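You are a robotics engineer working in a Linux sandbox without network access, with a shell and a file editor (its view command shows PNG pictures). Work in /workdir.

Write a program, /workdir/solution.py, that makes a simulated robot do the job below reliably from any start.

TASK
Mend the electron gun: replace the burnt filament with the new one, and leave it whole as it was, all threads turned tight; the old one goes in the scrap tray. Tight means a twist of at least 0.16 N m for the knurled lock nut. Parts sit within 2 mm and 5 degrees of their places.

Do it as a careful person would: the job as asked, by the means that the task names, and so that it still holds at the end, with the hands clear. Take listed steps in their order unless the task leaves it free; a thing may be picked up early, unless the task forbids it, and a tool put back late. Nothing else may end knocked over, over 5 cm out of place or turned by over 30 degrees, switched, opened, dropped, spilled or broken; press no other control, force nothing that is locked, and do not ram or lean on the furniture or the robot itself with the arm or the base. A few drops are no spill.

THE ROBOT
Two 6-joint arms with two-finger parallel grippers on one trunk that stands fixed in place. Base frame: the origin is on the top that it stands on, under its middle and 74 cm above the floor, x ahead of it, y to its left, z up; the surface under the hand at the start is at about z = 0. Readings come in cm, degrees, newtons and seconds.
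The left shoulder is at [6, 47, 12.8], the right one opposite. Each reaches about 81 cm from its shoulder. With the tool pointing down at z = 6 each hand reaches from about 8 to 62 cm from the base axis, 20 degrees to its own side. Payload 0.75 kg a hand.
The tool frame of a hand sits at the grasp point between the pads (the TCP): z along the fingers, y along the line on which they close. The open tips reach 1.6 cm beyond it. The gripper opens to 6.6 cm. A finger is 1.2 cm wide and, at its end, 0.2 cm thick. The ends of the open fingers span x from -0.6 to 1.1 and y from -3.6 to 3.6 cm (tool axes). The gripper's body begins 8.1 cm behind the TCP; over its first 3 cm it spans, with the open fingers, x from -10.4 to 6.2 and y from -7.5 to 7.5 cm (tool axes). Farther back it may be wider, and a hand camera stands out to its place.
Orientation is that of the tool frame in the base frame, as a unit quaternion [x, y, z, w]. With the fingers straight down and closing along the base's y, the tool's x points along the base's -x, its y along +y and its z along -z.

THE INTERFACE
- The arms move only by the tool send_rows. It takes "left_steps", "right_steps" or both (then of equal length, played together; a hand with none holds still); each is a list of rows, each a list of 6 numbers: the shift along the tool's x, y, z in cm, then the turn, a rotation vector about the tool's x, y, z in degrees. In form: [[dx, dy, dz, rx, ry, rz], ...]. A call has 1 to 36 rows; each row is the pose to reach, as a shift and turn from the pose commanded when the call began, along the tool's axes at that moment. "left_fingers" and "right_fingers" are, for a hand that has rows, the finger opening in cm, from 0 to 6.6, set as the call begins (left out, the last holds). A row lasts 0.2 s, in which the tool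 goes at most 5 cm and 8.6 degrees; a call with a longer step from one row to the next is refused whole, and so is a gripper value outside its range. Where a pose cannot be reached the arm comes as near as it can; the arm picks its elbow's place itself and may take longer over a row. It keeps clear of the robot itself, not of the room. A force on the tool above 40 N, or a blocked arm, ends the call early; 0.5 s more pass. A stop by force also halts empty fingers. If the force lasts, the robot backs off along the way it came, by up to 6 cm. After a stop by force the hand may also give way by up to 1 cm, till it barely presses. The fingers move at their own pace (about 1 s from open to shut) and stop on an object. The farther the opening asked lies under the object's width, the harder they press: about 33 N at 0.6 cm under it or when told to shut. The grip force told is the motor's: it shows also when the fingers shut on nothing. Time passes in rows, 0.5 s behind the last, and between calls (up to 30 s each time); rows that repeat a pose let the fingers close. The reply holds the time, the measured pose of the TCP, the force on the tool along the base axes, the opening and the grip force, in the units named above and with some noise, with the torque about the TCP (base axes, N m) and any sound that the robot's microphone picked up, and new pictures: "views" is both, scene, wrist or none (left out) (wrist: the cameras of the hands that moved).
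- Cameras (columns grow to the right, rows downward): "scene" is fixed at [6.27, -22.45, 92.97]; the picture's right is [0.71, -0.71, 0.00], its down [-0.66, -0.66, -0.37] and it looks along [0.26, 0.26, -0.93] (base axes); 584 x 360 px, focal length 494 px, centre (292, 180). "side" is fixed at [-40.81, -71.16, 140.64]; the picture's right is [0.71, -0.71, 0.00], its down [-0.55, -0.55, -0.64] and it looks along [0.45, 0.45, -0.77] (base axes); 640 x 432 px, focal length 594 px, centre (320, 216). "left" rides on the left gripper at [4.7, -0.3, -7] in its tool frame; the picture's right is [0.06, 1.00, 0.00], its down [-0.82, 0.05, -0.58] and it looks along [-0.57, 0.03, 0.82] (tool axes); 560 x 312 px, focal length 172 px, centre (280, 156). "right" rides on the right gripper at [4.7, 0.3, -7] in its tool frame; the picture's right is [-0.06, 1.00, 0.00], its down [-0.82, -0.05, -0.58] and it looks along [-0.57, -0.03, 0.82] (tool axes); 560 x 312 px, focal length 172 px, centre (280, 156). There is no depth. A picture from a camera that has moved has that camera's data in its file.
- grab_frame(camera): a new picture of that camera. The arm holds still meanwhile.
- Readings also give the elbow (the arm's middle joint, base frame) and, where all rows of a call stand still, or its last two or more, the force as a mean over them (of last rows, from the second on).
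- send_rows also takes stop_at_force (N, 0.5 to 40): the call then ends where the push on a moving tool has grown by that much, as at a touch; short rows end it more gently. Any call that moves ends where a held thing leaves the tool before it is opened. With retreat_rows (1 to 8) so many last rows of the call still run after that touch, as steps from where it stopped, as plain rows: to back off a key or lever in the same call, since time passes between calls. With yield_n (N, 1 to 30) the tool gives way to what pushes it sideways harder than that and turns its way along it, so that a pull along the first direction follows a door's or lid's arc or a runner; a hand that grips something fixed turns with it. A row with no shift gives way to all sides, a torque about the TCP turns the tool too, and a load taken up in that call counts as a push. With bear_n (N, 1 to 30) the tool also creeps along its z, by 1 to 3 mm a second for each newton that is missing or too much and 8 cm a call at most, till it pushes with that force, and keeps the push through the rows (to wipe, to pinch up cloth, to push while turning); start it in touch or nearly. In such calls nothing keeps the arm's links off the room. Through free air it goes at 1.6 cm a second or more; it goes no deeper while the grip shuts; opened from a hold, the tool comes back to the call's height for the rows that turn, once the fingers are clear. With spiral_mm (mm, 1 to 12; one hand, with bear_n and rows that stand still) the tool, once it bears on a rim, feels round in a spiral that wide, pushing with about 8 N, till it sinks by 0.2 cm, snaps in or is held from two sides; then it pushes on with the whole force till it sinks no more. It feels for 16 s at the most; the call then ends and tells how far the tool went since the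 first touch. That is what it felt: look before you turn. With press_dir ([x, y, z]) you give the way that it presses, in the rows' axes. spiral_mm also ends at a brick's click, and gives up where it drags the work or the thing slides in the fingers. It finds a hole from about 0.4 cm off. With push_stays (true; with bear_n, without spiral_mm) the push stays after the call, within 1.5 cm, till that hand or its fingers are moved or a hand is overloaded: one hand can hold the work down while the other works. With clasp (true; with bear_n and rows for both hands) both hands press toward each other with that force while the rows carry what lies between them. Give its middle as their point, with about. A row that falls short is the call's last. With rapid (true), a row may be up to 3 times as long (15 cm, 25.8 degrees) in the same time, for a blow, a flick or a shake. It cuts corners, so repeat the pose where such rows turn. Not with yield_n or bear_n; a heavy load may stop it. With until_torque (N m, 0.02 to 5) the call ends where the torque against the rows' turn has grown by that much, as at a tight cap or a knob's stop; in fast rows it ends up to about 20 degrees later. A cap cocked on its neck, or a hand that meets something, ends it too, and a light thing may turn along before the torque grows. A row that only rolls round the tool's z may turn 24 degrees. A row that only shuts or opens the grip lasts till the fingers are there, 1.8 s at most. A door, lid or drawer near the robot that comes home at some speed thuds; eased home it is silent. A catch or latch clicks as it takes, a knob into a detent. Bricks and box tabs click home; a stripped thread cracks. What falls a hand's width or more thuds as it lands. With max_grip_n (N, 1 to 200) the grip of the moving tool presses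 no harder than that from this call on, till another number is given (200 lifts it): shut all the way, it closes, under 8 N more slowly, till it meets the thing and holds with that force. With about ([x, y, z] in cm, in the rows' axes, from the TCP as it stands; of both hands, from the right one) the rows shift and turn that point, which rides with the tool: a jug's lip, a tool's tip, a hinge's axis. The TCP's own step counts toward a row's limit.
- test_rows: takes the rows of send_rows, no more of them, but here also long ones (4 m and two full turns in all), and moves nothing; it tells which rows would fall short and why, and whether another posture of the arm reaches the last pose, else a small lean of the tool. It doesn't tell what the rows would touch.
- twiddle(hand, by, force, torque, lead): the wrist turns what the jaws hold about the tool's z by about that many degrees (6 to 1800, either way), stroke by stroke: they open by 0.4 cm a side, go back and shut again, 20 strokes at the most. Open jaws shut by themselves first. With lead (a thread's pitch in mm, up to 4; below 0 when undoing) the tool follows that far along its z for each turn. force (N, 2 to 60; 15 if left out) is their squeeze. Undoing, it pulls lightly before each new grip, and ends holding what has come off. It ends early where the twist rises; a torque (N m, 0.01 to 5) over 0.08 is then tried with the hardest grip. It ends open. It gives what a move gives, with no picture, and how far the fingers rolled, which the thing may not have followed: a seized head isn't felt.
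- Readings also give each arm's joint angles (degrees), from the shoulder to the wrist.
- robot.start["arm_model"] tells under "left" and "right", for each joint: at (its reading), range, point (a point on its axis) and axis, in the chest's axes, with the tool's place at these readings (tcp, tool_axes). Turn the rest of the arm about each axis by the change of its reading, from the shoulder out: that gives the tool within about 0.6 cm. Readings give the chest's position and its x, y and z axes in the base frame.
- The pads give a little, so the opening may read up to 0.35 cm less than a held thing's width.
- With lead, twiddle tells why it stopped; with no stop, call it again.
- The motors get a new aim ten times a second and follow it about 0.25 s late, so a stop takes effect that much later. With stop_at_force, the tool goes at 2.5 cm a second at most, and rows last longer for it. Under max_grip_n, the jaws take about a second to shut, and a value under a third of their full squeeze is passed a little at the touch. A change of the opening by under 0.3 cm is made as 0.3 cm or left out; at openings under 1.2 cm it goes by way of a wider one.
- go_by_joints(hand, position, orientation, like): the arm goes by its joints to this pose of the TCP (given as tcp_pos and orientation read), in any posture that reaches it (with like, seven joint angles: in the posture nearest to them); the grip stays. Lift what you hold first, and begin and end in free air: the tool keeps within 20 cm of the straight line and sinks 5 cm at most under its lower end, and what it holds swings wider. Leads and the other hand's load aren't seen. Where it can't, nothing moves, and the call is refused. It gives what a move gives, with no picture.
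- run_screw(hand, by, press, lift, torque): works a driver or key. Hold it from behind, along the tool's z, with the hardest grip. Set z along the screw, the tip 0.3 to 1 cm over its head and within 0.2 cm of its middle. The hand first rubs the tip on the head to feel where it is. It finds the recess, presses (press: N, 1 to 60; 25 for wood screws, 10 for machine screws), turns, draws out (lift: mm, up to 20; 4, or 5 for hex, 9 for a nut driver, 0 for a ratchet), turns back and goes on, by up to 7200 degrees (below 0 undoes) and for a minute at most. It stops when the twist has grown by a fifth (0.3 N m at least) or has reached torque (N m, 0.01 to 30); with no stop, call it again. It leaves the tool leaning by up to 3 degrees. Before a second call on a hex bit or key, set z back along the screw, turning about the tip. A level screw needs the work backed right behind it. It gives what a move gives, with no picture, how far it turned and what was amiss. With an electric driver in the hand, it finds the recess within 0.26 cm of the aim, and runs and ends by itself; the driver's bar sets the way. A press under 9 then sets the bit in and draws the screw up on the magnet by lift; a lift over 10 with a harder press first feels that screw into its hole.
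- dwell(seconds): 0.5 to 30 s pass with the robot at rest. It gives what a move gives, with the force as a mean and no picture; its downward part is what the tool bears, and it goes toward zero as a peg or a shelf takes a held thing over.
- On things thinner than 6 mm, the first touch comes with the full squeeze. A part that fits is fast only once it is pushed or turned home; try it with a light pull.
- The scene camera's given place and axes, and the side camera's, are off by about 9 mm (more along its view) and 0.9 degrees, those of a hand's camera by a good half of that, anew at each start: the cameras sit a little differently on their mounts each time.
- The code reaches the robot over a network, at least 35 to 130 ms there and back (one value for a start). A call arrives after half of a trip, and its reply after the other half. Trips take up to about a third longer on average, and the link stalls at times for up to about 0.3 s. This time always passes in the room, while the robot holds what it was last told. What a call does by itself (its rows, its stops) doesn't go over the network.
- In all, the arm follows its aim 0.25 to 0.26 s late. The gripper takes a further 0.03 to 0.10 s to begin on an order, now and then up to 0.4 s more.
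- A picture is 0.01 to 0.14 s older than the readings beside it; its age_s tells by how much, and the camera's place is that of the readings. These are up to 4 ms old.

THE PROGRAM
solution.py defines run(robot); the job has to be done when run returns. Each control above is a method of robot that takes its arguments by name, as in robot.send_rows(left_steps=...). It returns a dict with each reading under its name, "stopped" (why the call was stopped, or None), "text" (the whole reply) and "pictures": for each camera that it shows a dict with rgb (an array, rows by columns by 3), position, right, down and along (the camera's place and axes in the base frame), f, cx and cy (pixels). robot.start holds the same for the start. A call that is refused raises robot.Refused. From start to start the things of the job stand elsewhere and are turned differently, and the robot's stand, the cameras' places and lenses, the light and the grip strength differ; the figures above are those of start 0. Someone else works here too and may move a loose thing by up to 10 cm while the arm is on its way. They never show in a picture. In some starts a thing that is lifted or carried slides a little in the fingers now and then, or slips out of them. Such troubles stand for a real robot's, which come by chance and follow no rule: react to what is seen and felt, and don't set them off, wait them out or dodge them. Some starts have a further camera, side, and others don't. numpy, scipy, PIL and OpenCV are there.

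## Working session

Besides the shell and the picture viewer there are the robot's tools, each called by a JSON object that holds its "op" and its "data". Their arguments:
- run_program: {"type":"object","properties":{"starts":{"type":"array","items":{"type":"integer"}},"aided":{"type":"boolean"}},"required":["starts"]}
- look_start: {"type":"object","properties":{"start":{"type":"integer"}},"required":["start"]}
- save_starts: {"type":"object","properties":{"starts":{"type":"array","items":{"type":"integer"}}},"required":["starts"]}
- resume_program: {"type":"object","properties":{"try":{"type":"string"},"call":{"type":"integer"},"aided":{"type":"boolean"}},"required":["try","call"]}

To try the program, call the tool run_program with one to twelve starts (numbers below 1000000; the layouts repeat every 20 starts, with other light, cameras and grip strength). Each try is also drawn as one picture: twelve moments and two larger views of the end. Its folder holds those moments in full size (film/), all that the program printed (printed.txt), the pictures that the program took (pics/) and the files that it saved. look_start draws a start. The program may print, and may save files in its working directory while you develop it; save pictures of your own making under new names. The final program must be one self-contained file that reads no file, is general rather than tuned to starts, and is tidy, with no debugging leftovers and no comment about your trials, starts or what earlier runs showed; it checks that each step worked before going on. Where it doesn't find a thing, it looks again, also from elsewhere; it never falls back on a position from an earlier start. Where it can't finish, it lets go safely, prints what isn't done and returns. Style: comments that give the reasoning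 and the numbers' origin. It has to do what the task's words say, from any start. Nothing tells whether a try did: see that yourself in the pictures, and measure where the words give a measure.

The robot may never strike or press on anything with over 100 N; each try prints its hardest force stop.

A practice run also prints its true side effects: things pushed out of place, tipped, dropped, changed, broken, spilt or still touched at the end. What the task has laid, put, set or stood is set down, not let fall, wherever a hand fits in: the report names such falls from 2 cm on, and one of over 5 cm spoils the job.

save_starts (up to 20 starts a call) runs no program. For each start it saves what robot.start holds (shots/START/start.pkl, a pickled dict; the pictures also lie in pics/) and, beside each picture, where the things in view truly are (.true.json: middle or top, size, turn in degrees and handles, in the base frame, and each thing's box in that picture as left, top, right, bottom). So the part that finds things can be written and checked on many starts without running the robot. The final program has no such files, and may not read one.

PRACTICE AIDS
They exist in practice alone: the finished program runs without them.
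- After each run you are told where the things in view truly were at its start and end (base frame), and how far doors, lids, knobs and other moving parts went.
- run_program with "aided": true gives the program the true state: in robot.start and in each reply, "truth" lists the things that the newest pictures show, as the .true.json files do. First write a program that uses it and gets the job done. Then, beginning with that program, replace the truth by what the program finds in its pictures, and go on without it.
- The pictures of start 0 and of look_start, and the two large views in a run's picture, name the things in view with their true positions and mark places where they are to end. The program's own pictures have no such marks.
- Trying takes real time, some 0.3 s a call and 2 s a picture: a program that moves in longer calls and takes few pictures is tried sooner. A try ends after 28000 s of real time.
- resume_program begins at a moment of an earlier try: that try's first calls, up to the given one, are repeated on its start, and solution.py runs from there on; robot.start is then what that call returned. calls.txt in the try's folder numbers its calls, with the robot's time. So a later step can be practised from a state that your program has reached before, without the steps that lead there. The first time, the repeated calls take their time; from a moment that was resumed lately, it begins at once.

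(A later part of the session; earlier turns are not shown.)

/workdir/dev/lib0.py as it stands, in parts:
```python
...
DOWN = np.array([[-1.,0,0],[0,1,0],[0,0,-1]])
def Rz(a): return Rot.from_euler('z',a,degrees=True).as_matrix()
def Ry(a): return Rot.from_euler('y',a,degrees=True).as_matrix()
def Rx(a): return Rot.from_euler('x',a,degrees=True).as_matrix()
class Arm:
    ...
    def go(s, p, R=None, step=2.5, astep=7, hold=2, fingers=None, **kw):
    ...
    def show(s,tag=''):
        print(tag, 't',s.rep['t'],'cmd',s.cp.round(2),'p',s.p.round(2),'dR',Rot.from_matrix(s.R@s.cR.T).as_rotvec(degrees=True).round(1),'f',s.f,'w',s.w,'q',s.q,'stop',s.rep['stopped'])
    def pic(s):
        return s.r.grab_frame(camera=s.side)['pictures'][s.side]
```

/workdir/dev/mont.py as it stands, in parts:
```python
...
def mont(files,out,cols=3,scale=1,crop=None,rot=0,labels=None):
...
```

View /tmp/m.png

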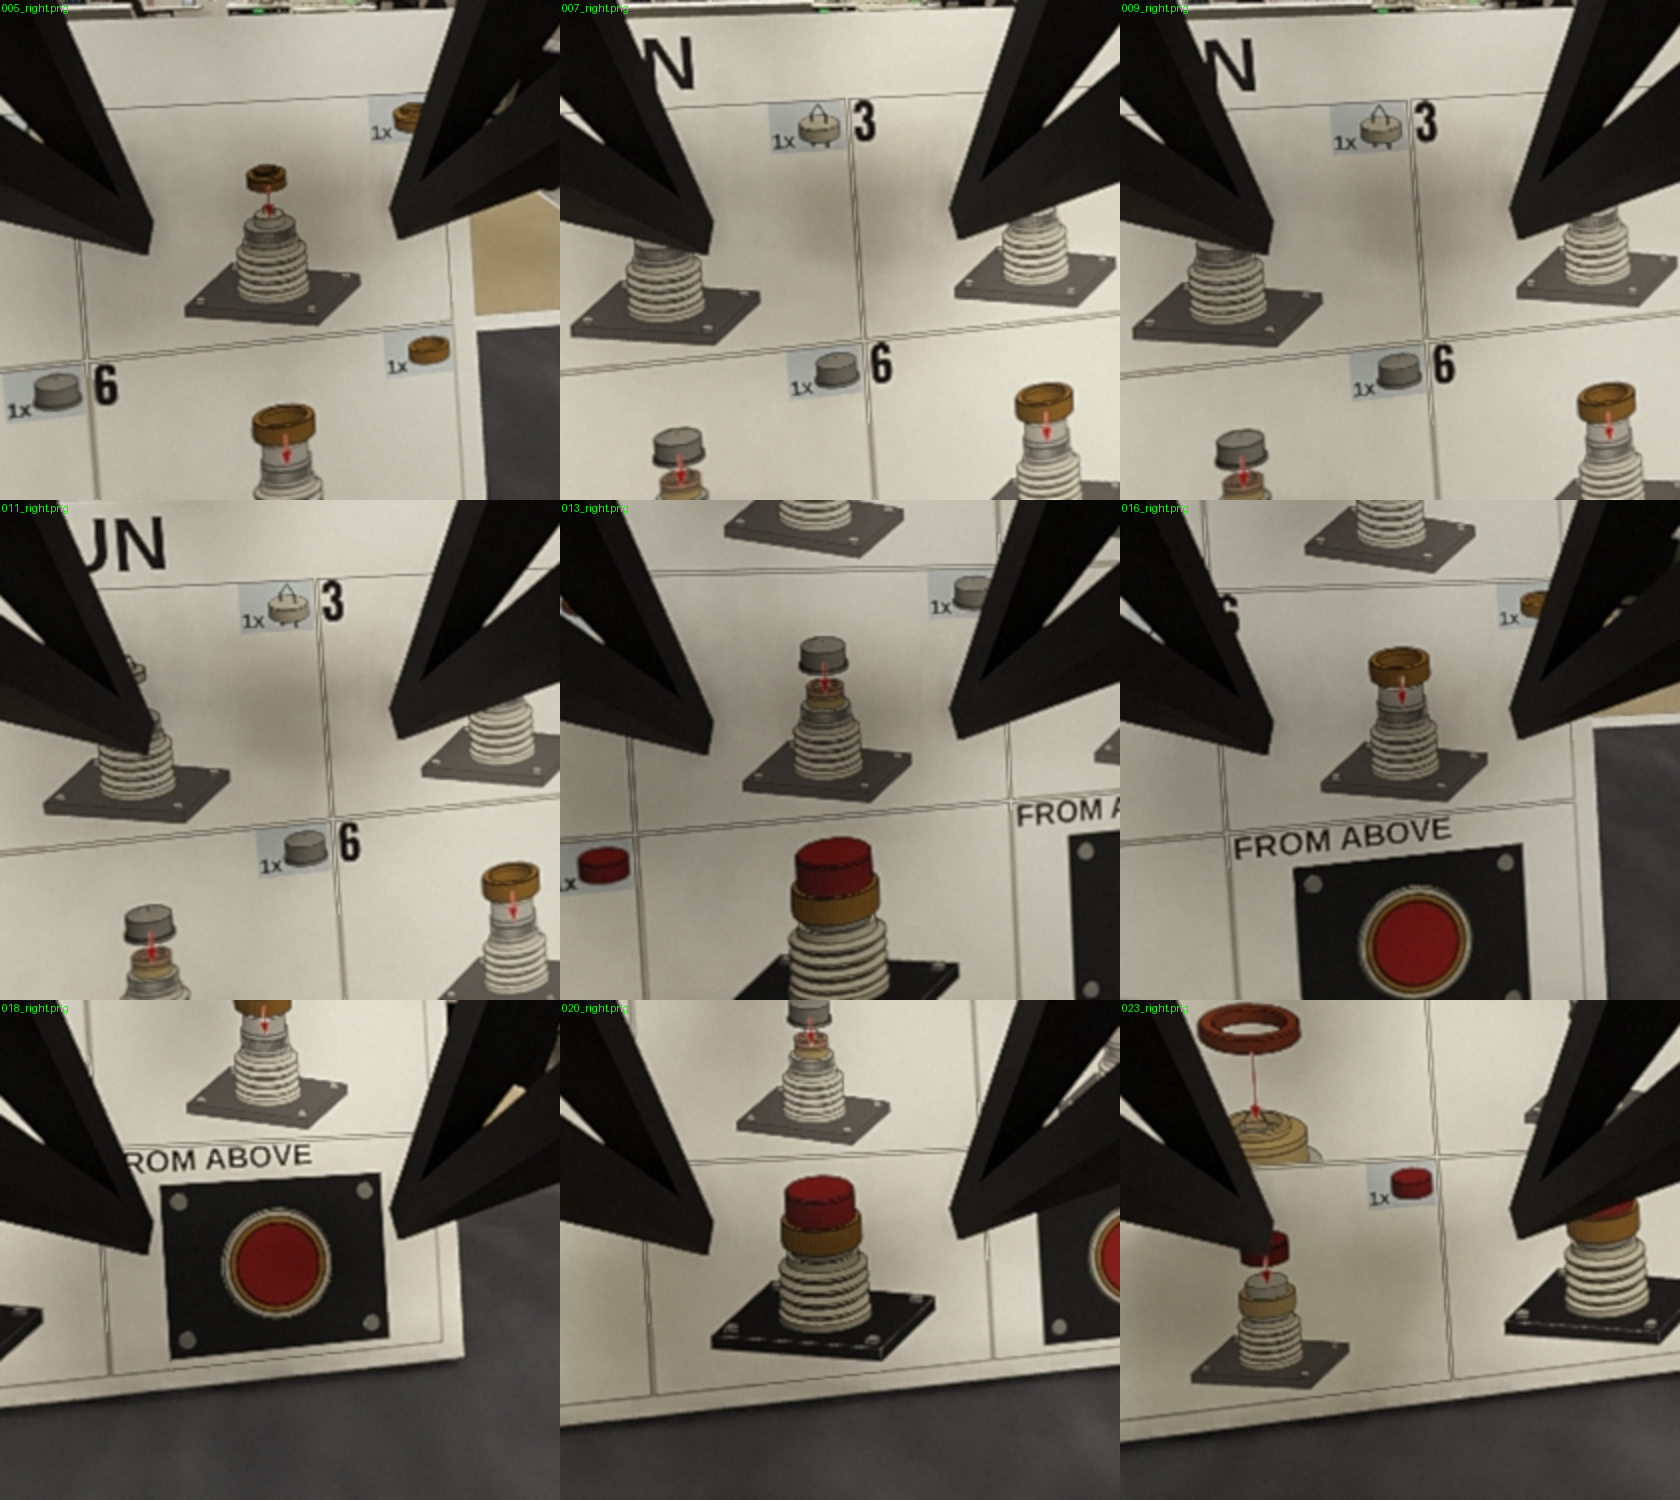

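View /tmp/m2.png

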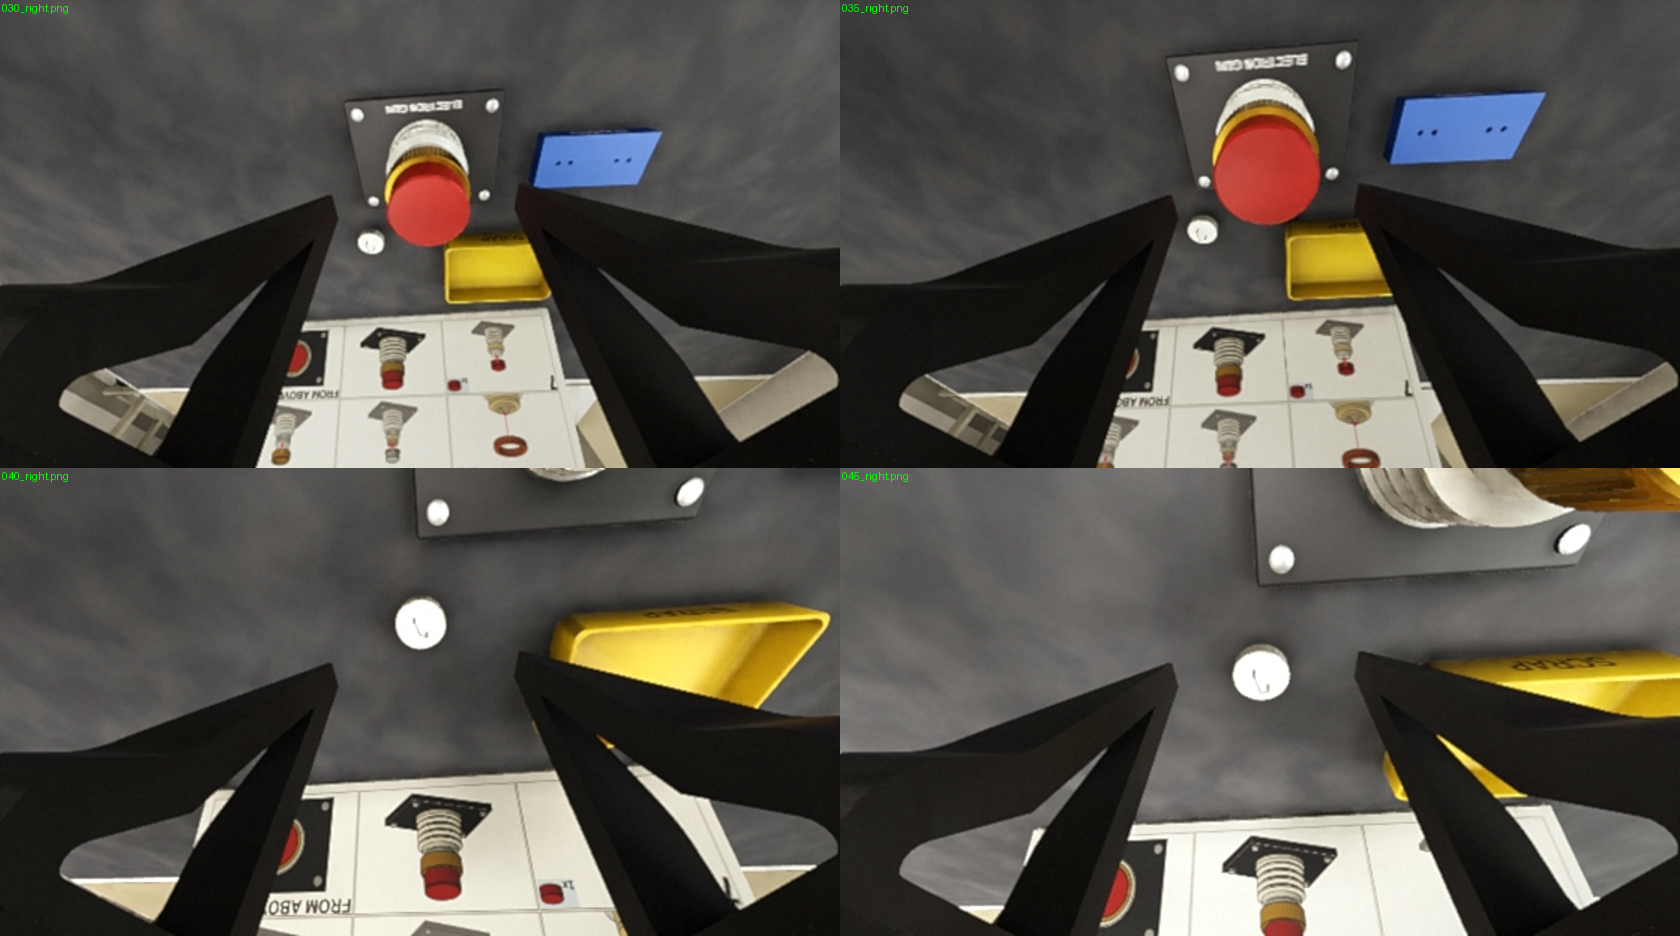

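```bash
cd /workdir; cat > dev/log.py <<'E'
import pickle, time as _time
class Logged:
    def __init__(s, robot):
        s._r=robot; s.start=robot.start; s.Refused=robot.Refused; s.f=open('log.pkl','wb'); s.n=0; s.tag=''
        pickle.dump(('start',{},robot.start,''),s.f); s.f.flush()
    def __getattr__(s,name):
        fn=getattr(s._r,name)
        def call(**kw):
            rep=fn(**kw); s.n+=1
            pickle.dump((name,kw,rep,s.tag),s.f); s.f.flush()
            return rep
        return call
def load_log(path):
    out=[]
    with open(path,'rb') as f:
        while True:
            try: out.append(pickle.load(f))
            except EOFError: return out
E
cat > /tmp/body.py <<'E'
def run(robot):
    robot=Logged(robot)
    L=Arm(robot,'left'); A=Arm(robot,'right')
    g=np.array([t['centre'] for t in robot.start['truth'] if t['name']=='dust cap'][0]); g[2]=0
    L.go([25,35,26],DOWN)
    for arm,sg in ((A,1),(L,-1)):
        arm.go(g+[2,-sg*8,20],DOWN)
        poses=[((0,0,14),0,0,0),((0,0,20),0,0,0),((-3,0,17),0,0,0),((0,3,15),0,0,0),((0,0,14),0,0,0),((0,-4,15),0,0,0),((0,0,14),0,0,0),((3,0,18),0,0,0),((0,0,14),0,0,0),
          ((0,0,14),45,0,0),((0,0,14),90,0,0),((0,0,14),45,0,0),((0,0,14),0,0,0),((0,0,14),-45,0,0),((0,0,14),-90,0,0),((0,0,14),0,0,0),
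          ((0,0,15),0,15,0),((0,0,15),0,-15,0),((0,0,15),0,0,15),((0,0,15),0,0,-15),((0,0,15),0,0,0),
          ((0,-10*sg,15),0,0,0),((0,-10*sg,6),0,0,0),((0,-10*sg,6),sg*70,0,0),((0,-15*sg,5),sg*70,0,0),((0,-12*sg,16),0,0,0),((0,10*sg,16),0,0,0),((6,0,20),0,10,0)]
        for d,yaw,pit,rol in poses:
            arm.go(g+d,Rz(yaw)@Ry(pit)@Rx(rol)@DOWN,hold=3); arm.show(); arm.pic()
        if sg==1: arm.go([25,-35,26],DOWN)
    R=Ry(-25)@DOWN
    L.go([33,11,24],R)
    n=np.array([-0.81,0,0.59]); u=np.array([0.59,0,0.81]); c=np.array([55.2,-6,13.3])
    for v,y in ((7,14),(0,14),(-2,14),(6,2)):
            tgt=c+u*v+np.array([0,y,0])
            p=tgt+n*17-R@np.array([4.7,0.3,-7])
            L.go(p,R); L.show(); L.pic()
    L.go([33,11,24],R)
E
cat dev/lib0.py dev/log.py /tmp/body.py > solution.py
```

```text
(no output)
```

{"op": "run_program", "data": {"starts": [0], "aided": true}}

```text
start 0: the program ran to its end; ended at 148 s after 126 calls; force stops 0; side effects: none; picture: runs/004_start0/film.png
truly, at the start (base frame, cm): new filament middle [31.5, -6.7, 1.5], turned -143.0 degrees; dust cap middle [23.0, -0.5, 9.3], turned -90.0 degrees; knurled lock nut middle [23.0, -0.5, 7.3], turned -90.0 degrees; scrap top [36.1, 7.0, 0.4], turned -90.0 degrees; leaflet middle [55.2, -6.0, 13.3], turned -88.0 degrees; filament holder middle [24.0, 13.5, 0.8], turned -91.0 degrees; scrap tray middle [36.1, 7.0, 1.3], turned -90.0 degrees
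truly, at the end (base frame, cm): new filament middle [31.5, -6.7, 1.5], turned -143.0 degrees; dust cap middle [23.0, -0.5, 9.3], turned -90.0 degrees; knurled lock nut middle [23.0, -0.5, 7.3], turned -90.0 degrees; scrap top [36.1, 7.0, 0.4], turned -90.0 degrees; scrap tray middle [36.1, 7.0, 1.3], turned -90.0 degrees; filament holder middle [24.0, 13.5, 0.8], turned -91.0 degrees; leaflet middle [55.2, -6.0, 13.3], turned -88.0 degrees
truly, parts that move: curing box door turns from 0 (shut) to 110 (open) degrees: 0 at the start, 0 to 0 on the way, 0 at the end
-0.0, 12.79]
chest axes: [[1.0, 0.0, 0.0], [0.0, 1.0, 0.0], [0.0, 0.0, 1.0]] ['stopped', 'text', 't', 'left_tcp_pos', 'left_orientation', 'left_force', 'left_ft_torque', 'left_width', 'left_grip_force', 'left_joint angles', 'left_elbow', 'left hand out of reach, approached as far as the arm can', 'right_tcp_pos', 'right_orientation', 'right_force', 'right_ft_torque', 'right_width', 'right_grip_force', 'right_joint angles', 'right_elbow', "left joints allow a turn about the tool's z of", 'chest position', 'chest axes', 'truth', 'pictures']
 t 141.3 cmd [49.77  7.87 24.53] p [49.77  7.87 24.53] dR [0. 0. 0.] f [-5.7  5.4 -2.2] w 6.6 q [ 47.7  47.1   0.   15.4 -17.7  99.5  41.7] stop None
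 t 142.9 cmd [48.65  7.7  18.97] p [49.2   7.83 18.01] dR [0.4 0.6 0.1] f [ 13.1 -13.7   4. ] w 6.6 q [ 48.4  36.9   0.   47.5 -18.6  79.8  49.1] stop None
 t 144.2 cmd [47.47  7.7  17.35] p [47.83  7.73 16.15] dR [0.7 0.8 0. ] f [ 11.5 -13.4   2.7] w 6.6 q [ 49.6  34.4   0.   55.3 -19.3  75.3  51.9] stop None
SHORT t: 145.4
left_tcp_pos: [49.18, 4.14, 19.66]
left_orientation: [-0.003, 0.976, -0.003, 0.218]
left_force: [-7.6, 10.4, -2.5]
left_ft_torque: [-0.11, -0.02, 0.06]
left_width: 6.6
left_grip_force: 0.1
left_joint angles: [50.9, 50.6, 0.0, 18.9, -19.2, 93.6, 47.1]
left_elbow: [23.0, 26.1, 27.2]
left hand out of reach, approached as far as the arm can: row 3 (row 3: the arm is stretched; short by 2.5 cm and 0.0 degrees)
right_tcp_pos: [24.5, -35.02, 25.76]
right_orientation: [0.003, 1.0, 0.009, 0.002]
right_force: [-0.1, 0.7, 0.0]
right_ft_torque: [0.05, 0.01, -0.01]
right_width: 6.6
right_grip_force: 0.0
right_joint angles: [32.2, -26.4, 0.0, 109.9, 0.7, 95.9, 32.6]
right_elbow: [-0.8, -51.32, 42.3]
left joints allow a turn about the tool's z of: [220.0, -130.0]
chest position: [-0.01, -0.0, 12.79]
chest axes: [[1.0, 0.0, 0.0], [0.0, 1.0, 0.0], [0.0, 0.0, 1.0]] ['stopped', 'text', 't', 'left_tcp_pos', 'left_orientation', 'left_force', 'left_ft_torque', 'left_width', 'left_grip_force', 'left_joint angles', 'left_elbow', 'left hand out of reach, approached as far as the arm can', 'right_tcp_pos', 'right_orientation', 'right_force', 'right_ft_torque', 'right_width', 'right_grip_force', 'right_joint angles', 'right_elbow', "left joints allow a turn about the tool's z of", 'chest position', 'chest axes', 'truth', 'pictures']
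 t 145.4 cmd [49.18  4.14 19.66] p [49.18  4.14 19.66] dR [0. 0. 0.] f [-7.6 10.4 -2.5] w 6.6 q [ 50.9  50.6   0.   18.9 -19.2  93.6  47.1] stop None
```

```bash
cd /workdir; ls runs/004_start0; python3 -c "
import sys;sys.path.insert(0,'dev');from mont import *
f=sorted(glob.glob('runs/004_start0/pics/*_right.png'))
mont(f[1:],'/tmp/m.png',5,0.6)
f=sorted(glob.glob('runs/004_start0/pics/*_left.png'))
mont(f[-4:],'/tmp/m2.png',2,2.5,(170,40,390,220),180)"
```

```text
calls.txt
film
film.png
log.pkl
pics
printed.txt
solution.py
```

View /tmp/m.png

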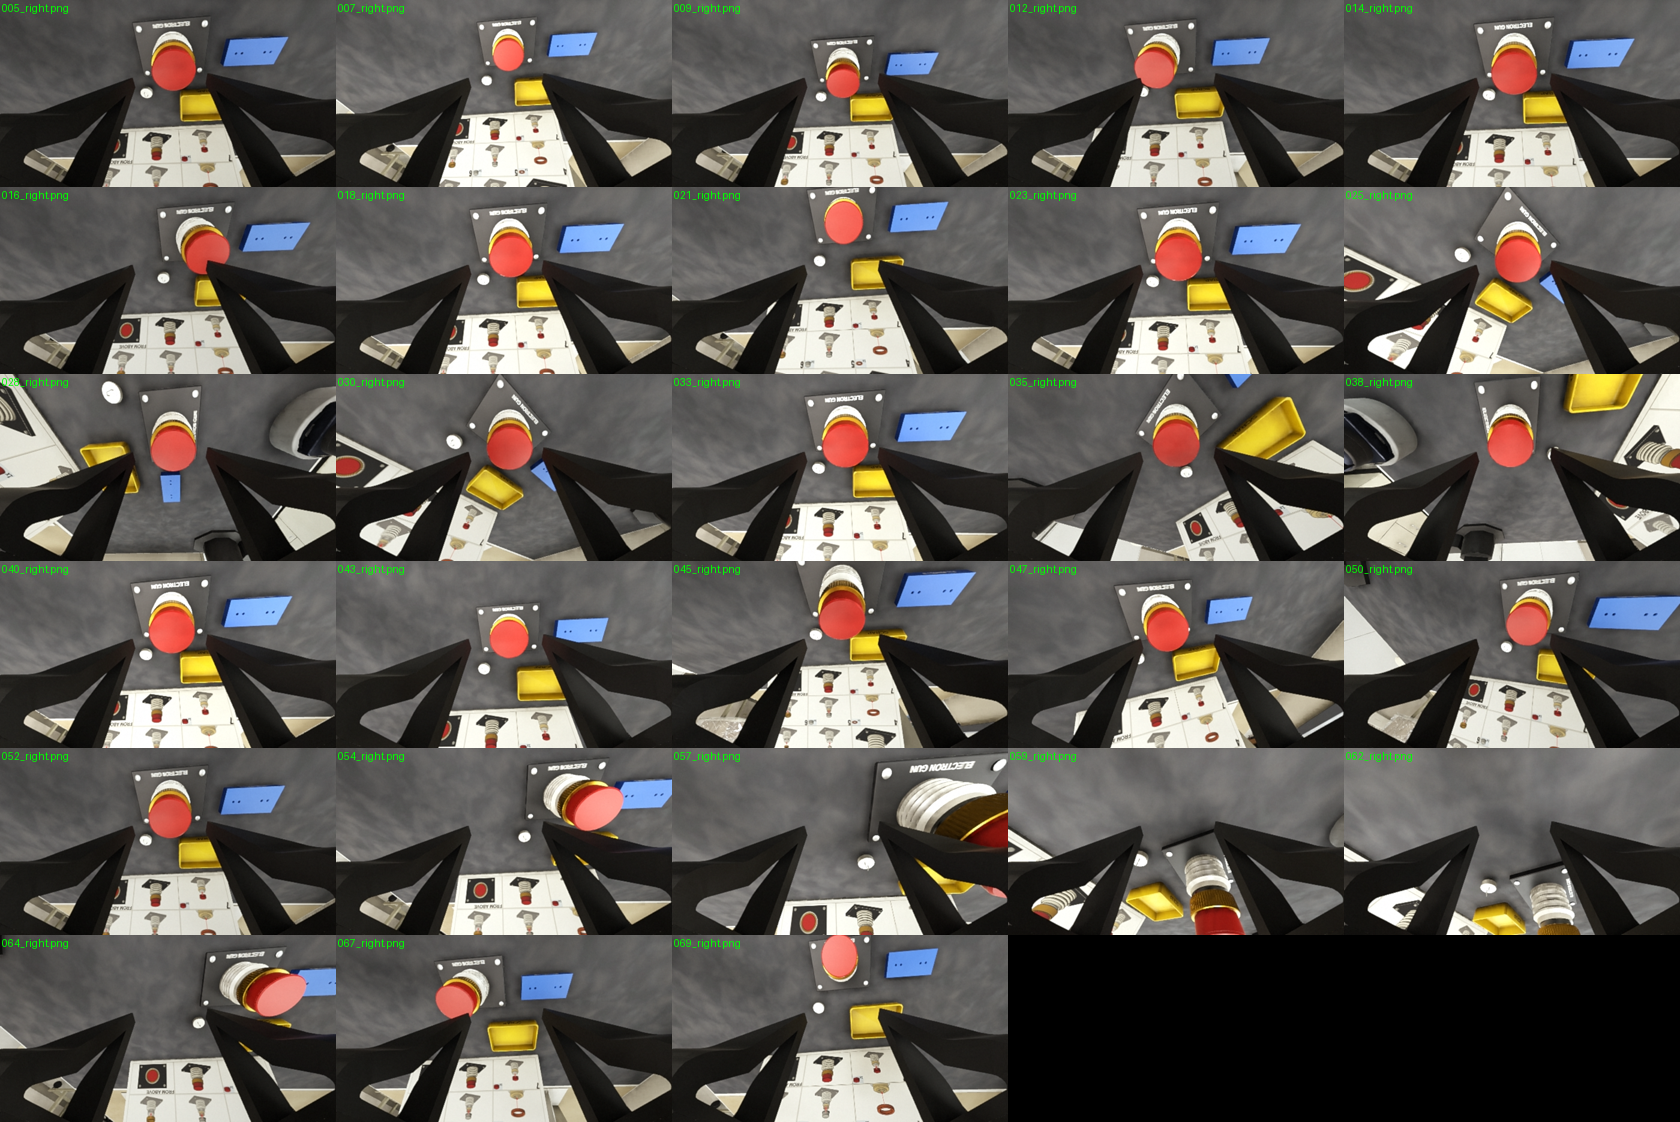

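View /tmp/m2.png

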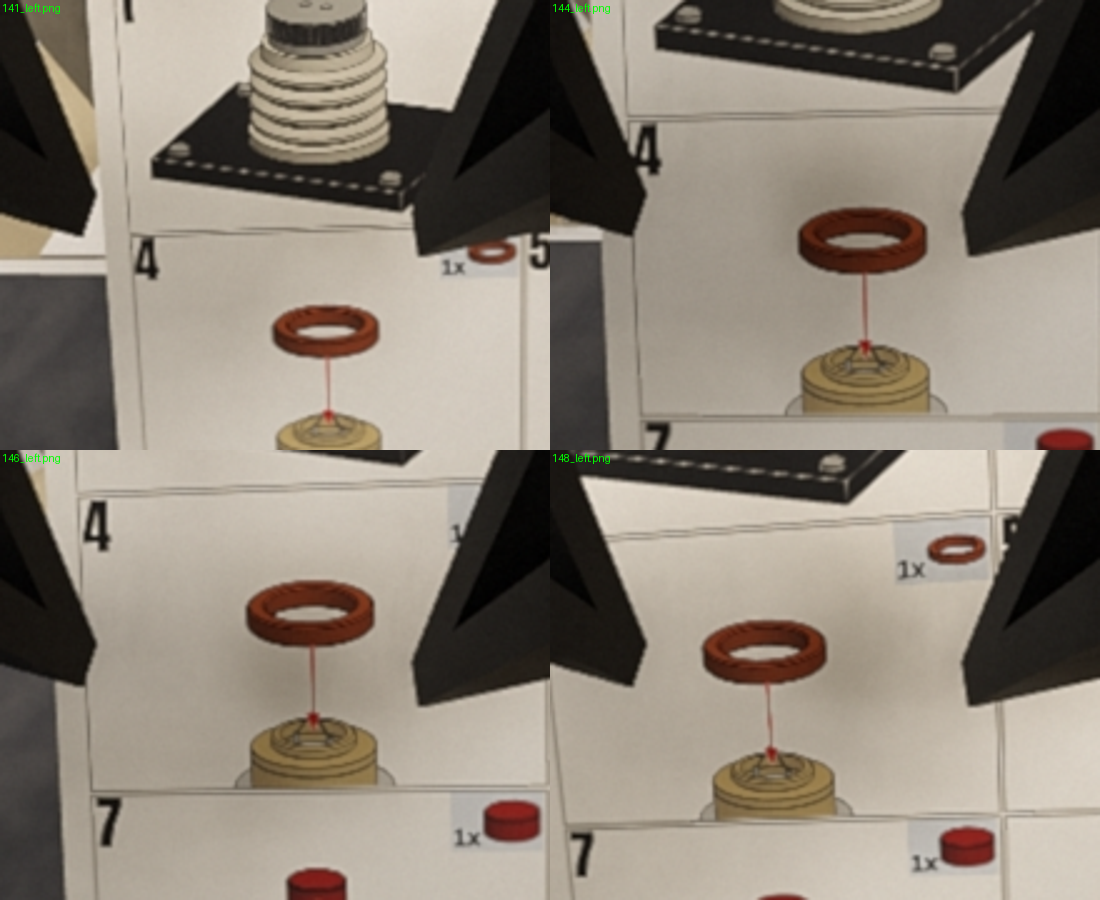

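```bash
cd /workdir; python3 - <<'E'
import sys;sys.path.insert(0,'dev');from mont import *
from log import *; from lib0 import *
p='runs/004_start0/pics/'
a=[np.array(Image.open(p+n).convert('RGB').crop(c)) for n,c in (('005_right.png',(200,15,380,175)),('007_right.png',(200,10,380,170)),('059_right.png',(210,150,390,310)),('062_right.png',(215,152,395,312)),('057_right.png',(300,0,480,160)),('054_right.png',(300,10,480,170)))]
mont(a,'/tmp/m.png',3,3.2)
Lg=load_log('runs/004_start0/log.pkl')
st=Lg[0][2]
def fk(side,q):
    m=st['arm_model'][side]; R=np.eye(3); t=np.zeros(3)
    for j in range(7):
        ax=np.array(m['axis'][j]); 
        if not ax.any(): continue
        Rj=Rot.from_rotvec(ax/np.linalg.norm(ax)*np.radians(q[j]-m['at'][j])).as_matrix(); pj=np.array(m['point'][j])
        t=t+R@(pj-Rj@pj); R=R@Rj
    return R@m['tcp']+t+[0,0,12.8], R@np.array(m['tool_axes']).T
k=0
for i,(n,kw,rep,tag) in enumerate(Lg):
    if n=='send_rows' and 'right_steps' in kw and k<12:
        k+=1
        p,R=fk('right',rep['right_joint angles'])
        Rr=Rot.from_quat(rep['right_orientation']).as_matrix()
        s=''
        if Lg[i+1][0]=='grab_frame':
            pic=Lg[i+1][2]['pictures']['right']; Rc=np.array([pic['right'],pic['down'],pic['along']]).T
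            s=(Rr.T@(np.array(pic['position'])-rep['right_tcp_pos'])).round(3), Rot.from_matrix(Rr.T@Rc).as_rotvec(degrees=True).round(2), pic['f'],pic['position']
        print((p-rep['right_tcp_pos']).round(2),Rot.from_matrix(R@Rr.T).as_rotvec(degrees=True).round(2),s)
print({k:v for k,v in Lg[4][2].items() if k not in('pictures','truth')}, {k:v for k,v in pic.items() if k!='rgb'})
print([ (s,[p['f'] for p in pickle.load(open(f'shots/{s}/start.pkl','rb'))['pictures'].values()]) for s in range(8)])
for s in range(20):
    for t in json.load(open(f'shots/{s}/pics/000_scene.true.json'))['things']:
        if t['name']=='new filament' and (t['tilt'] or t['centre'][2]==1.3): print(s,t)
E
```

```text
[-0.01  0.04 -0.01] [ 0.14 -0.01 -0.09] 
[0.04 0.02 0.05] [ 0.1   0.01 -0.05] (array([ 4.756,  0.232, -6.99 ]), array([-26.77, -28.39,  90.15]), 172.3, array([18.27, -0.48, 20.94]))
[ 0.04 -0.02 -0.03] [-0.02  0.01  0.05] (array([ 4.746,  0.206, -6.97 ]), array([-26.84, -28.41,  90.15]), 172.3, array([18.26, -0.5 , 26.89]))
[0.03 0.01 0.03] [ 0.07 -0.04 -0.08] (array([ 4.749,  0.21 , -7.003]), array([-26.84, -28.44,  90.28]), 172.3, array([15.33,  0.04, 23.33]))
[-0.02  0.01 -0.02] [-0.05  0.02  0.05] (array([ 4.722,  0.216, -6.979]), array([-26.77, -28.43,  90.16]), 172.3, array([18.09,  2.68, 22.04]))
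[ 0.   -0.02  0.03] [-0.02  0.04 -0.04] (array([ 4.729,  0.211, -7.024]), array([-26.78, -28.41,  90.23]), 172.3, array([18.16,  0.01, 20.37]))
[-0.01 -0.01 -0.  ] [-0.06 -0.01  0.09] (array([ 4.75 ,  0.23 , -6.983]), array([-26.76, -28.48,  90.1 ]), 172.3, array([18.18, -4.16, 21.59]))
[-0.02  0.02  0.01] [ 0.04 -0.01  0.06] (array([ 4.742,  0.236, -6.989]), array([-26.87, -28.4 ,  90.17]), 172.3, array([18.2 , -0.68, 21.07]))
[ 0.03 -0.01  0.06] [ 0.03 -0.   -0.06] (array([ 4.772,  0.246, -6.97 ]), array([-26.79, -28.42,  90.23]), 172.3, array([21.07, -0.5 , 25.04]))
[-0.01 -0.03  0.  ] [-0.02  0.04 -0.05] (array([ 4.729,  0.201, -7.003]), array([-26.82, -28.39,  90.26]), 172.3, array([18.42, -0.07, 20.13]))
[ 0.02 -0.01 -0.01] [-0.07 -0.04  0.03] (array([ 4.772,  0.237, -6.979]), array([-26.87, -28.43,  90.13]), 172.3, array([19.57, -3.58, 20.3 ]))
[0.03 0.01 0.03] [-0.03 -0.06  0.02] (array([ 4.801,  0.293, -6.98 ]), array([-26.87, -28.38,  90.18]), 172.3, array([22.82, -5.19, 20.35]))
{'stopped': None, 'text': 'taken', 'taken': ''} {'position': array([22.82, -5.19, 20.35]), 'right': array([-0.998 ,  0.0642, -0.0009]), 'down': array([0.0526, 0.8246, 0.5633]), 'along': array([ 0.0369,  0.562 , -0.8262]), 'f': 172.3, 'cx': 280.0, 'cy': 156.0, 'age_s': 0.024}
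[(0, [494.5, 172.3, 172.3, 593.5]), (1, [494.5, 172.3, 172.3, 593.5]), (2, [470.4, 172.3, 172.3, 593.5]), (3, [494.5, 172.3, 172.3, 593.5]), (4, [494.5, 172.3, 172.3, 593.5]), (5, [494.5, 172.3, 172.3, 593.5]), (6, [494.5, 172.3, 172.3, 593.5]), (7, [494.5, 172.3, 172.3, 593.5])]
3 {'name': 'new filament', 'centre': [15.7, -0.7, 1.3], 'size': [2.6, 2.6, 3.0], 'yaw': 89.0, 'tilt': 33, 'foot_top_z': [-0.7, 3.2], 'box': [321, 214, 332, 225]}
4 {'name': 'new filament', 'centre': [26.8, 3.9, 1.5], 'size': [2.6, 2.6, 3.0], 'yaw': 146.0, 'tilt': 1, 'foot_top_z': [0.0, 3.0], 'box': [263, 202, 276, 215]}
7 {'name': 'new filament', 'centre': [20.4, 8.1, 1.5], 'size': [2.6, 2.6, 3.0], 'yaw': -45.0, 'tilt': 1, 'foot_top_z': [0.0, 3.0], 'box': [258, 255, 272, 269]}
9 {'name': 'new filament', 'centre': [11.2, 12.9, 1.3], 'size': [2.6, 2.6, 3.0], 'yaw': -180.0, 'tilt': 33, 'foot_top_z': [-0.7, 3.2], 'box': [297, 221, 310, 234]}
14 {'name': 'new filament', 'centre': [21.6, -8.3, 1.3], 'size': [2.6, 2.6, 3.0], 'yaw': -7.0, 'tilt': 33, 'foot_top_z': [-0.7, 3.2], 'box': [340, 176, 353, 188]}
```

View /tmp/m.png

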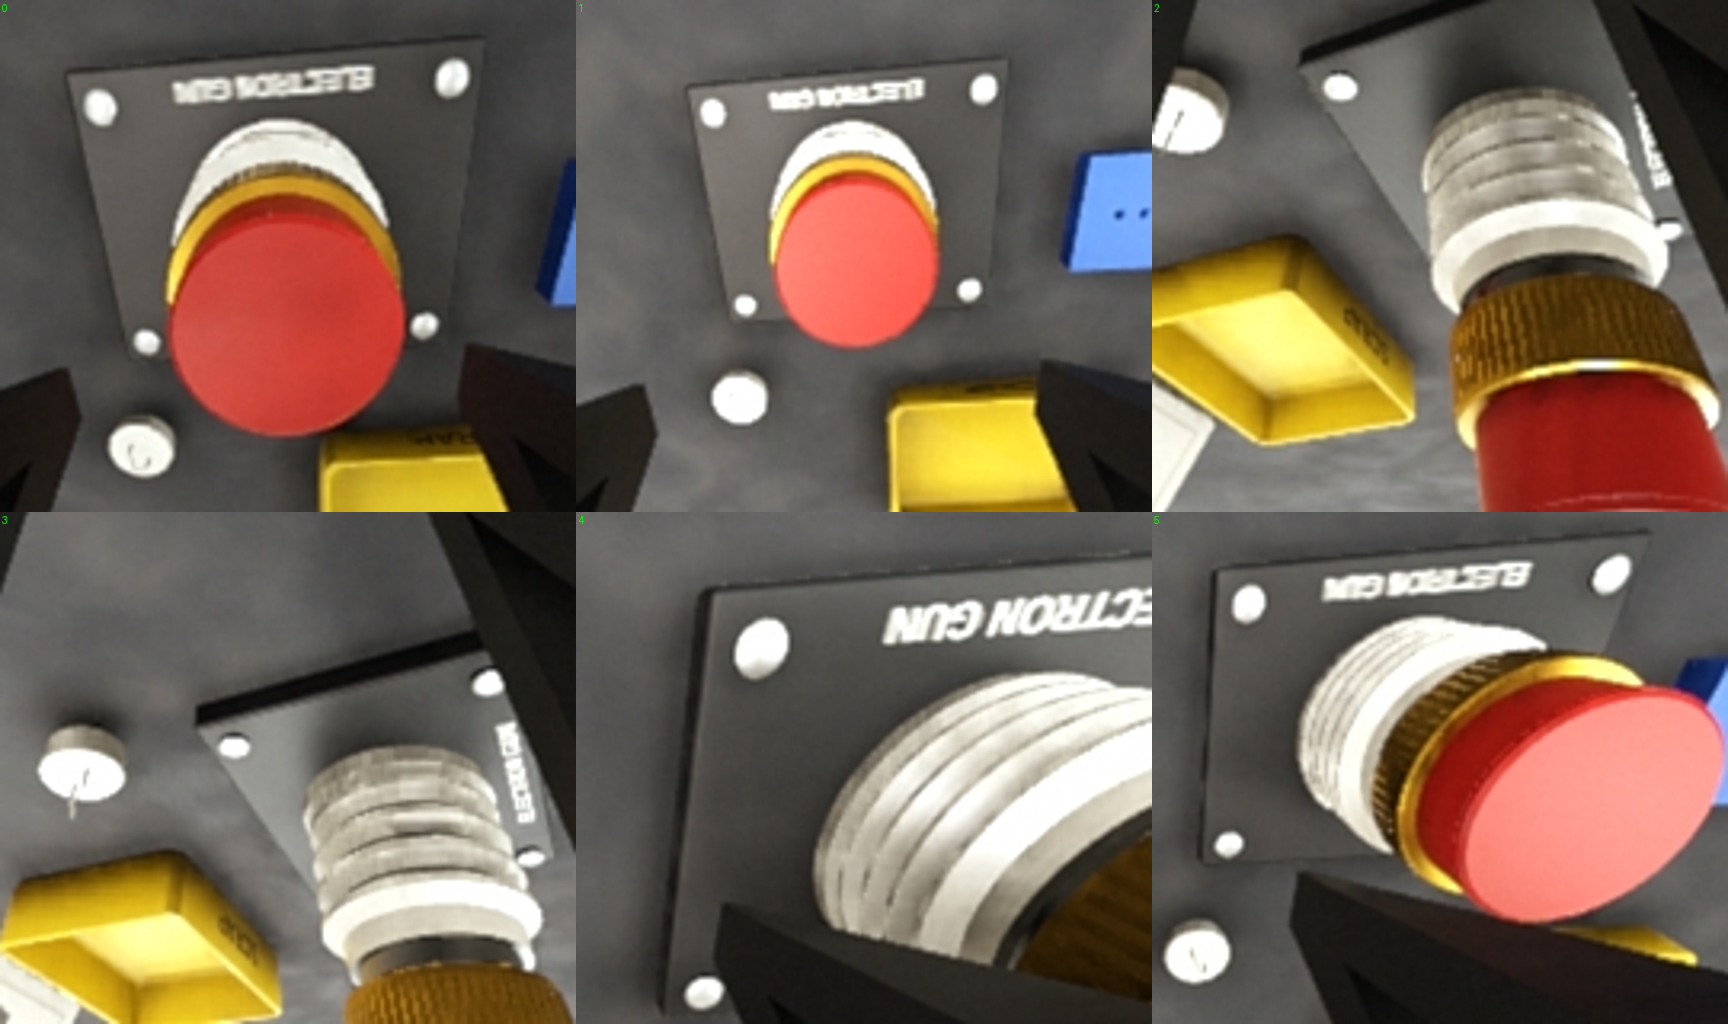

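```bash
cd /workdir; cat > dev/ba.py <<'E'
import sys;sys.path.insert(0,'/workdir/dev')
from log import *; from lib0 import *; import cv2
from scipy.optimize import least_squares
from scipy import ndimage as ndi
from scipy.sparse import lil_matrix
def views(path):
    Lg=load_log(path); out=[]; last=None
    for n,kw,rep,tag in Lg:
        if 't' in rep: last=rep
        if n=='grab_frame' and kw['camera'] in('left','right'):
            s=kw['camera']; pic=rep['pictures'][s]
            out.append(dict(side=s,rgb=pic['rgb'],c=np.array(pic['position']),R=Rot.from_matrix(np.array([pic['right'],pic['down'],pic['along']]).T).as_matrix(),q=np.array(last[s+'_joint angles']),p=np.array(last[s+'_tcp_pos']),Rt=Rot.from_quat(last[s+'_orientation']).as_matrix(),f=np.array(last[s+'_force']),tag=tag,w=last[s+'_width'],rep=last))
    return Lg[0][2],out
def proj(c,R,X,f=172.3):
    Y=(X-c)@R; return Y[...,:2]/Y[...,2:]*f+[279.5,155.5]
def blobs(rgb):
    g=rgb.min(2).astype(float)
    bg=cv2.medianBlur(rgb.min(2),31).astype(float)
    lab,n=ndi.label(g>np.maximum(bg+45,150)); out=[]
    for i,sl in enumerate(ndi.find_objects(lab)):
        m=lab==i+1; a=m.sum()
        if not 12<a<450: continue
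        inner=ndi.binary_dilation(m,iterations=2); ring=ndi.binary_dilation(inner,iterations=1)&~inner
        b=np.median(g[ring]); 
        if np.percentile(g[ring],95)>b+35 or np.percentile(g[ring],3)<b-40: continue
        w=np.clip((g-b-10)/(0.6*(np.median(g[m])-b)),0,1)*inner
        y,x=ndi.center_of_mass(w); 
        if min(x,y,559-x,311-y)<8: continue
        out.append((x,y,w.sum()))
    return np.array(out)
if __name__=='__main__':
    st,V=views('runs/004_start0/log.pkl'); V=V[:56]
    S=np.array([[23+a*3.7,-.5+b*5.2,1.3] for a in(-1,1) for b in(-1,1)])
    for v in V[:30]:
        B=blobs(v['rgb']); P=proj(v['c'],v['R'],S)
        d=np.linalg.norm(P[:,None]-B[None,:,:2],axis=2); j=d.argmin(1)
        print(v['side'],(B[j,:2]-P).round(1).tolist(),B[j,2].round())
E
python3 dev/ba.py
```

```text
right [[3.3, -3.0], [5.9, -5.0], [3.9, -0.1], [5.1, -0.8]] [ 91. 102.  52.  56.]
right [[3.3, -2.4], [4.8, -4.2], [3.9, -0.2], [4.5, -1.0]] [59. 65. 37. 43.]
right [[3.3, -2.5], [5.0, -3.7], [3.7, -0.3], [4.6, -0.8]] [58. 69. 40. 42.]
right [[3.1, -1.9], [4.4, -4.0], [-15.5, -68.2], [4.4, -0.5]] [75. 91. 75. 51.]
right [[3.2, -2.9], [6.0, -5.0], [3.4, -0.1], [5.1, -0.6]] [ 92. 108.  47.  59.]
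right [[3.9, -3.5], [7.4, -5.2], [4.0, -0.2], [22.7, -77.3]] [ 87. 102.  50. 102.]
right [[3.3, -2.9], [5.8, -4.8], [3.8, -0.0], [5.1, -0.7]] [ 91. 106.  53.  55.]
right [[3.2, -3.1], [-1.0, 72.7], [3.9, -0.2], [4.8, -1.3]] [79. 56. 48. 56.]
right [[3.0, -3.0], [5.8, -5.0], [3.4, 0.0], [4.9, -0.5]] [ 96. 116.  50.  61.]
right [[7.0, -0.0], [7.8, 0.1], [5.4, 2.5], [55.4, -44.6]] [127.  70.  80.  70.]
right [[6.3, 4.4], [11.7, -100.5], [4.8, 5.8], [-12.2, -96.0]] [108. 108. 106. 106.]
right [[7.2, -0.3], [7.9, 0.1], [5.4, 2.3], [55.5, -43.5]] [120.  72.  77.  72.]
right [[3.1, -3.0], [5.9, -5.2], [3.7, -0.1], [5.0, -0.6]] [ 96. 117.  53.  61.]
right [[-0.5, -1.8], [-37.5, 45.0], [-51.4, -40.8], [3.0, -3.0]] [ 64. 410.  64.  88.]
right [[-22.9, -105.2], [-4.9, -0.2], [5.1, -109.9], [-1.1, -2.0]] [121. 121. 129. 129.]
right [[3.0, -3.0], [5.8, -5.1], [3.6, -0.0], [5.1, -0.7]] [ 96. 113.  56.  62.]
right [[48.1, -6.6], [5.4, -2.7], [4.4, 0.7], [5.4, 0.2]] [294.  69.  45.  49.]
right [[25.5, 83.3], [-10.2, 86.8], [3.0, -1.0], [4.5, -2.0]] [59. 65. 59. 65.]
right [[3.0, -2.3], [4.6, -3.0], [12.0, 37.0], [4.1, -71.9]] [107.  89. 122.  89.]
right [[3.8, -3.4], [7.5, -6.6], [0.3, 31.3], [6.4, -1.6]] [ 72. 128. 242.  65.]
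right [[3.4, -2.6], [5.8, -4.7], [3.9, 0.1], [5.0, -0.6]] [81. 97. 49. 53.]
right [[5.7, -4.7], [10.9, -6.5], [4.9, -0.7], [-19.2, -78.4]] [ 98. 105.  55. 462.]
right [[7.7, -6.3], [-168.0, 5.4], [5.3, 0.7], [-118.3, 7.3]] [239. 239.  98.  98.]
right [[-33.7, 46.0], [-52.1, -24.5], [4.6, 3.6], [-3.5, -14.5]] [25. 25. 72. 25.]
right [[-32.2, 39.8], [-45.8, -12.7], [4.8, 5.2], [12.7, -23.7]] [36. 36. 49. 36.]
right [[6.4, -4.5], [12.0, -6.4], [5.4, -0.7], [-79.3, 3.1]] [ 92. 101.  53.  53.]
right [[3.6, -0.2], [4.1, -2.5], [-19.6, -64.4], [4.6, 0.3]] [72. 81. 72. 48.]
right [[3.2, -1.3], [3.1, 68.1], [4.0, 0.7], [4.8, -0.6]] [62. 50. 44. 50.]
left [[-18.2, -14.2], [-8.2, -16.4], [34.8, -66.4], [-6.0, -6.6]] [111. 112. 517.  60.]
left [[-15.2, -9.9], [-9.5, -11.5], [-11.1, -2.8], [-7.3, -5.3]] [67. 66. 45. 43.]
```

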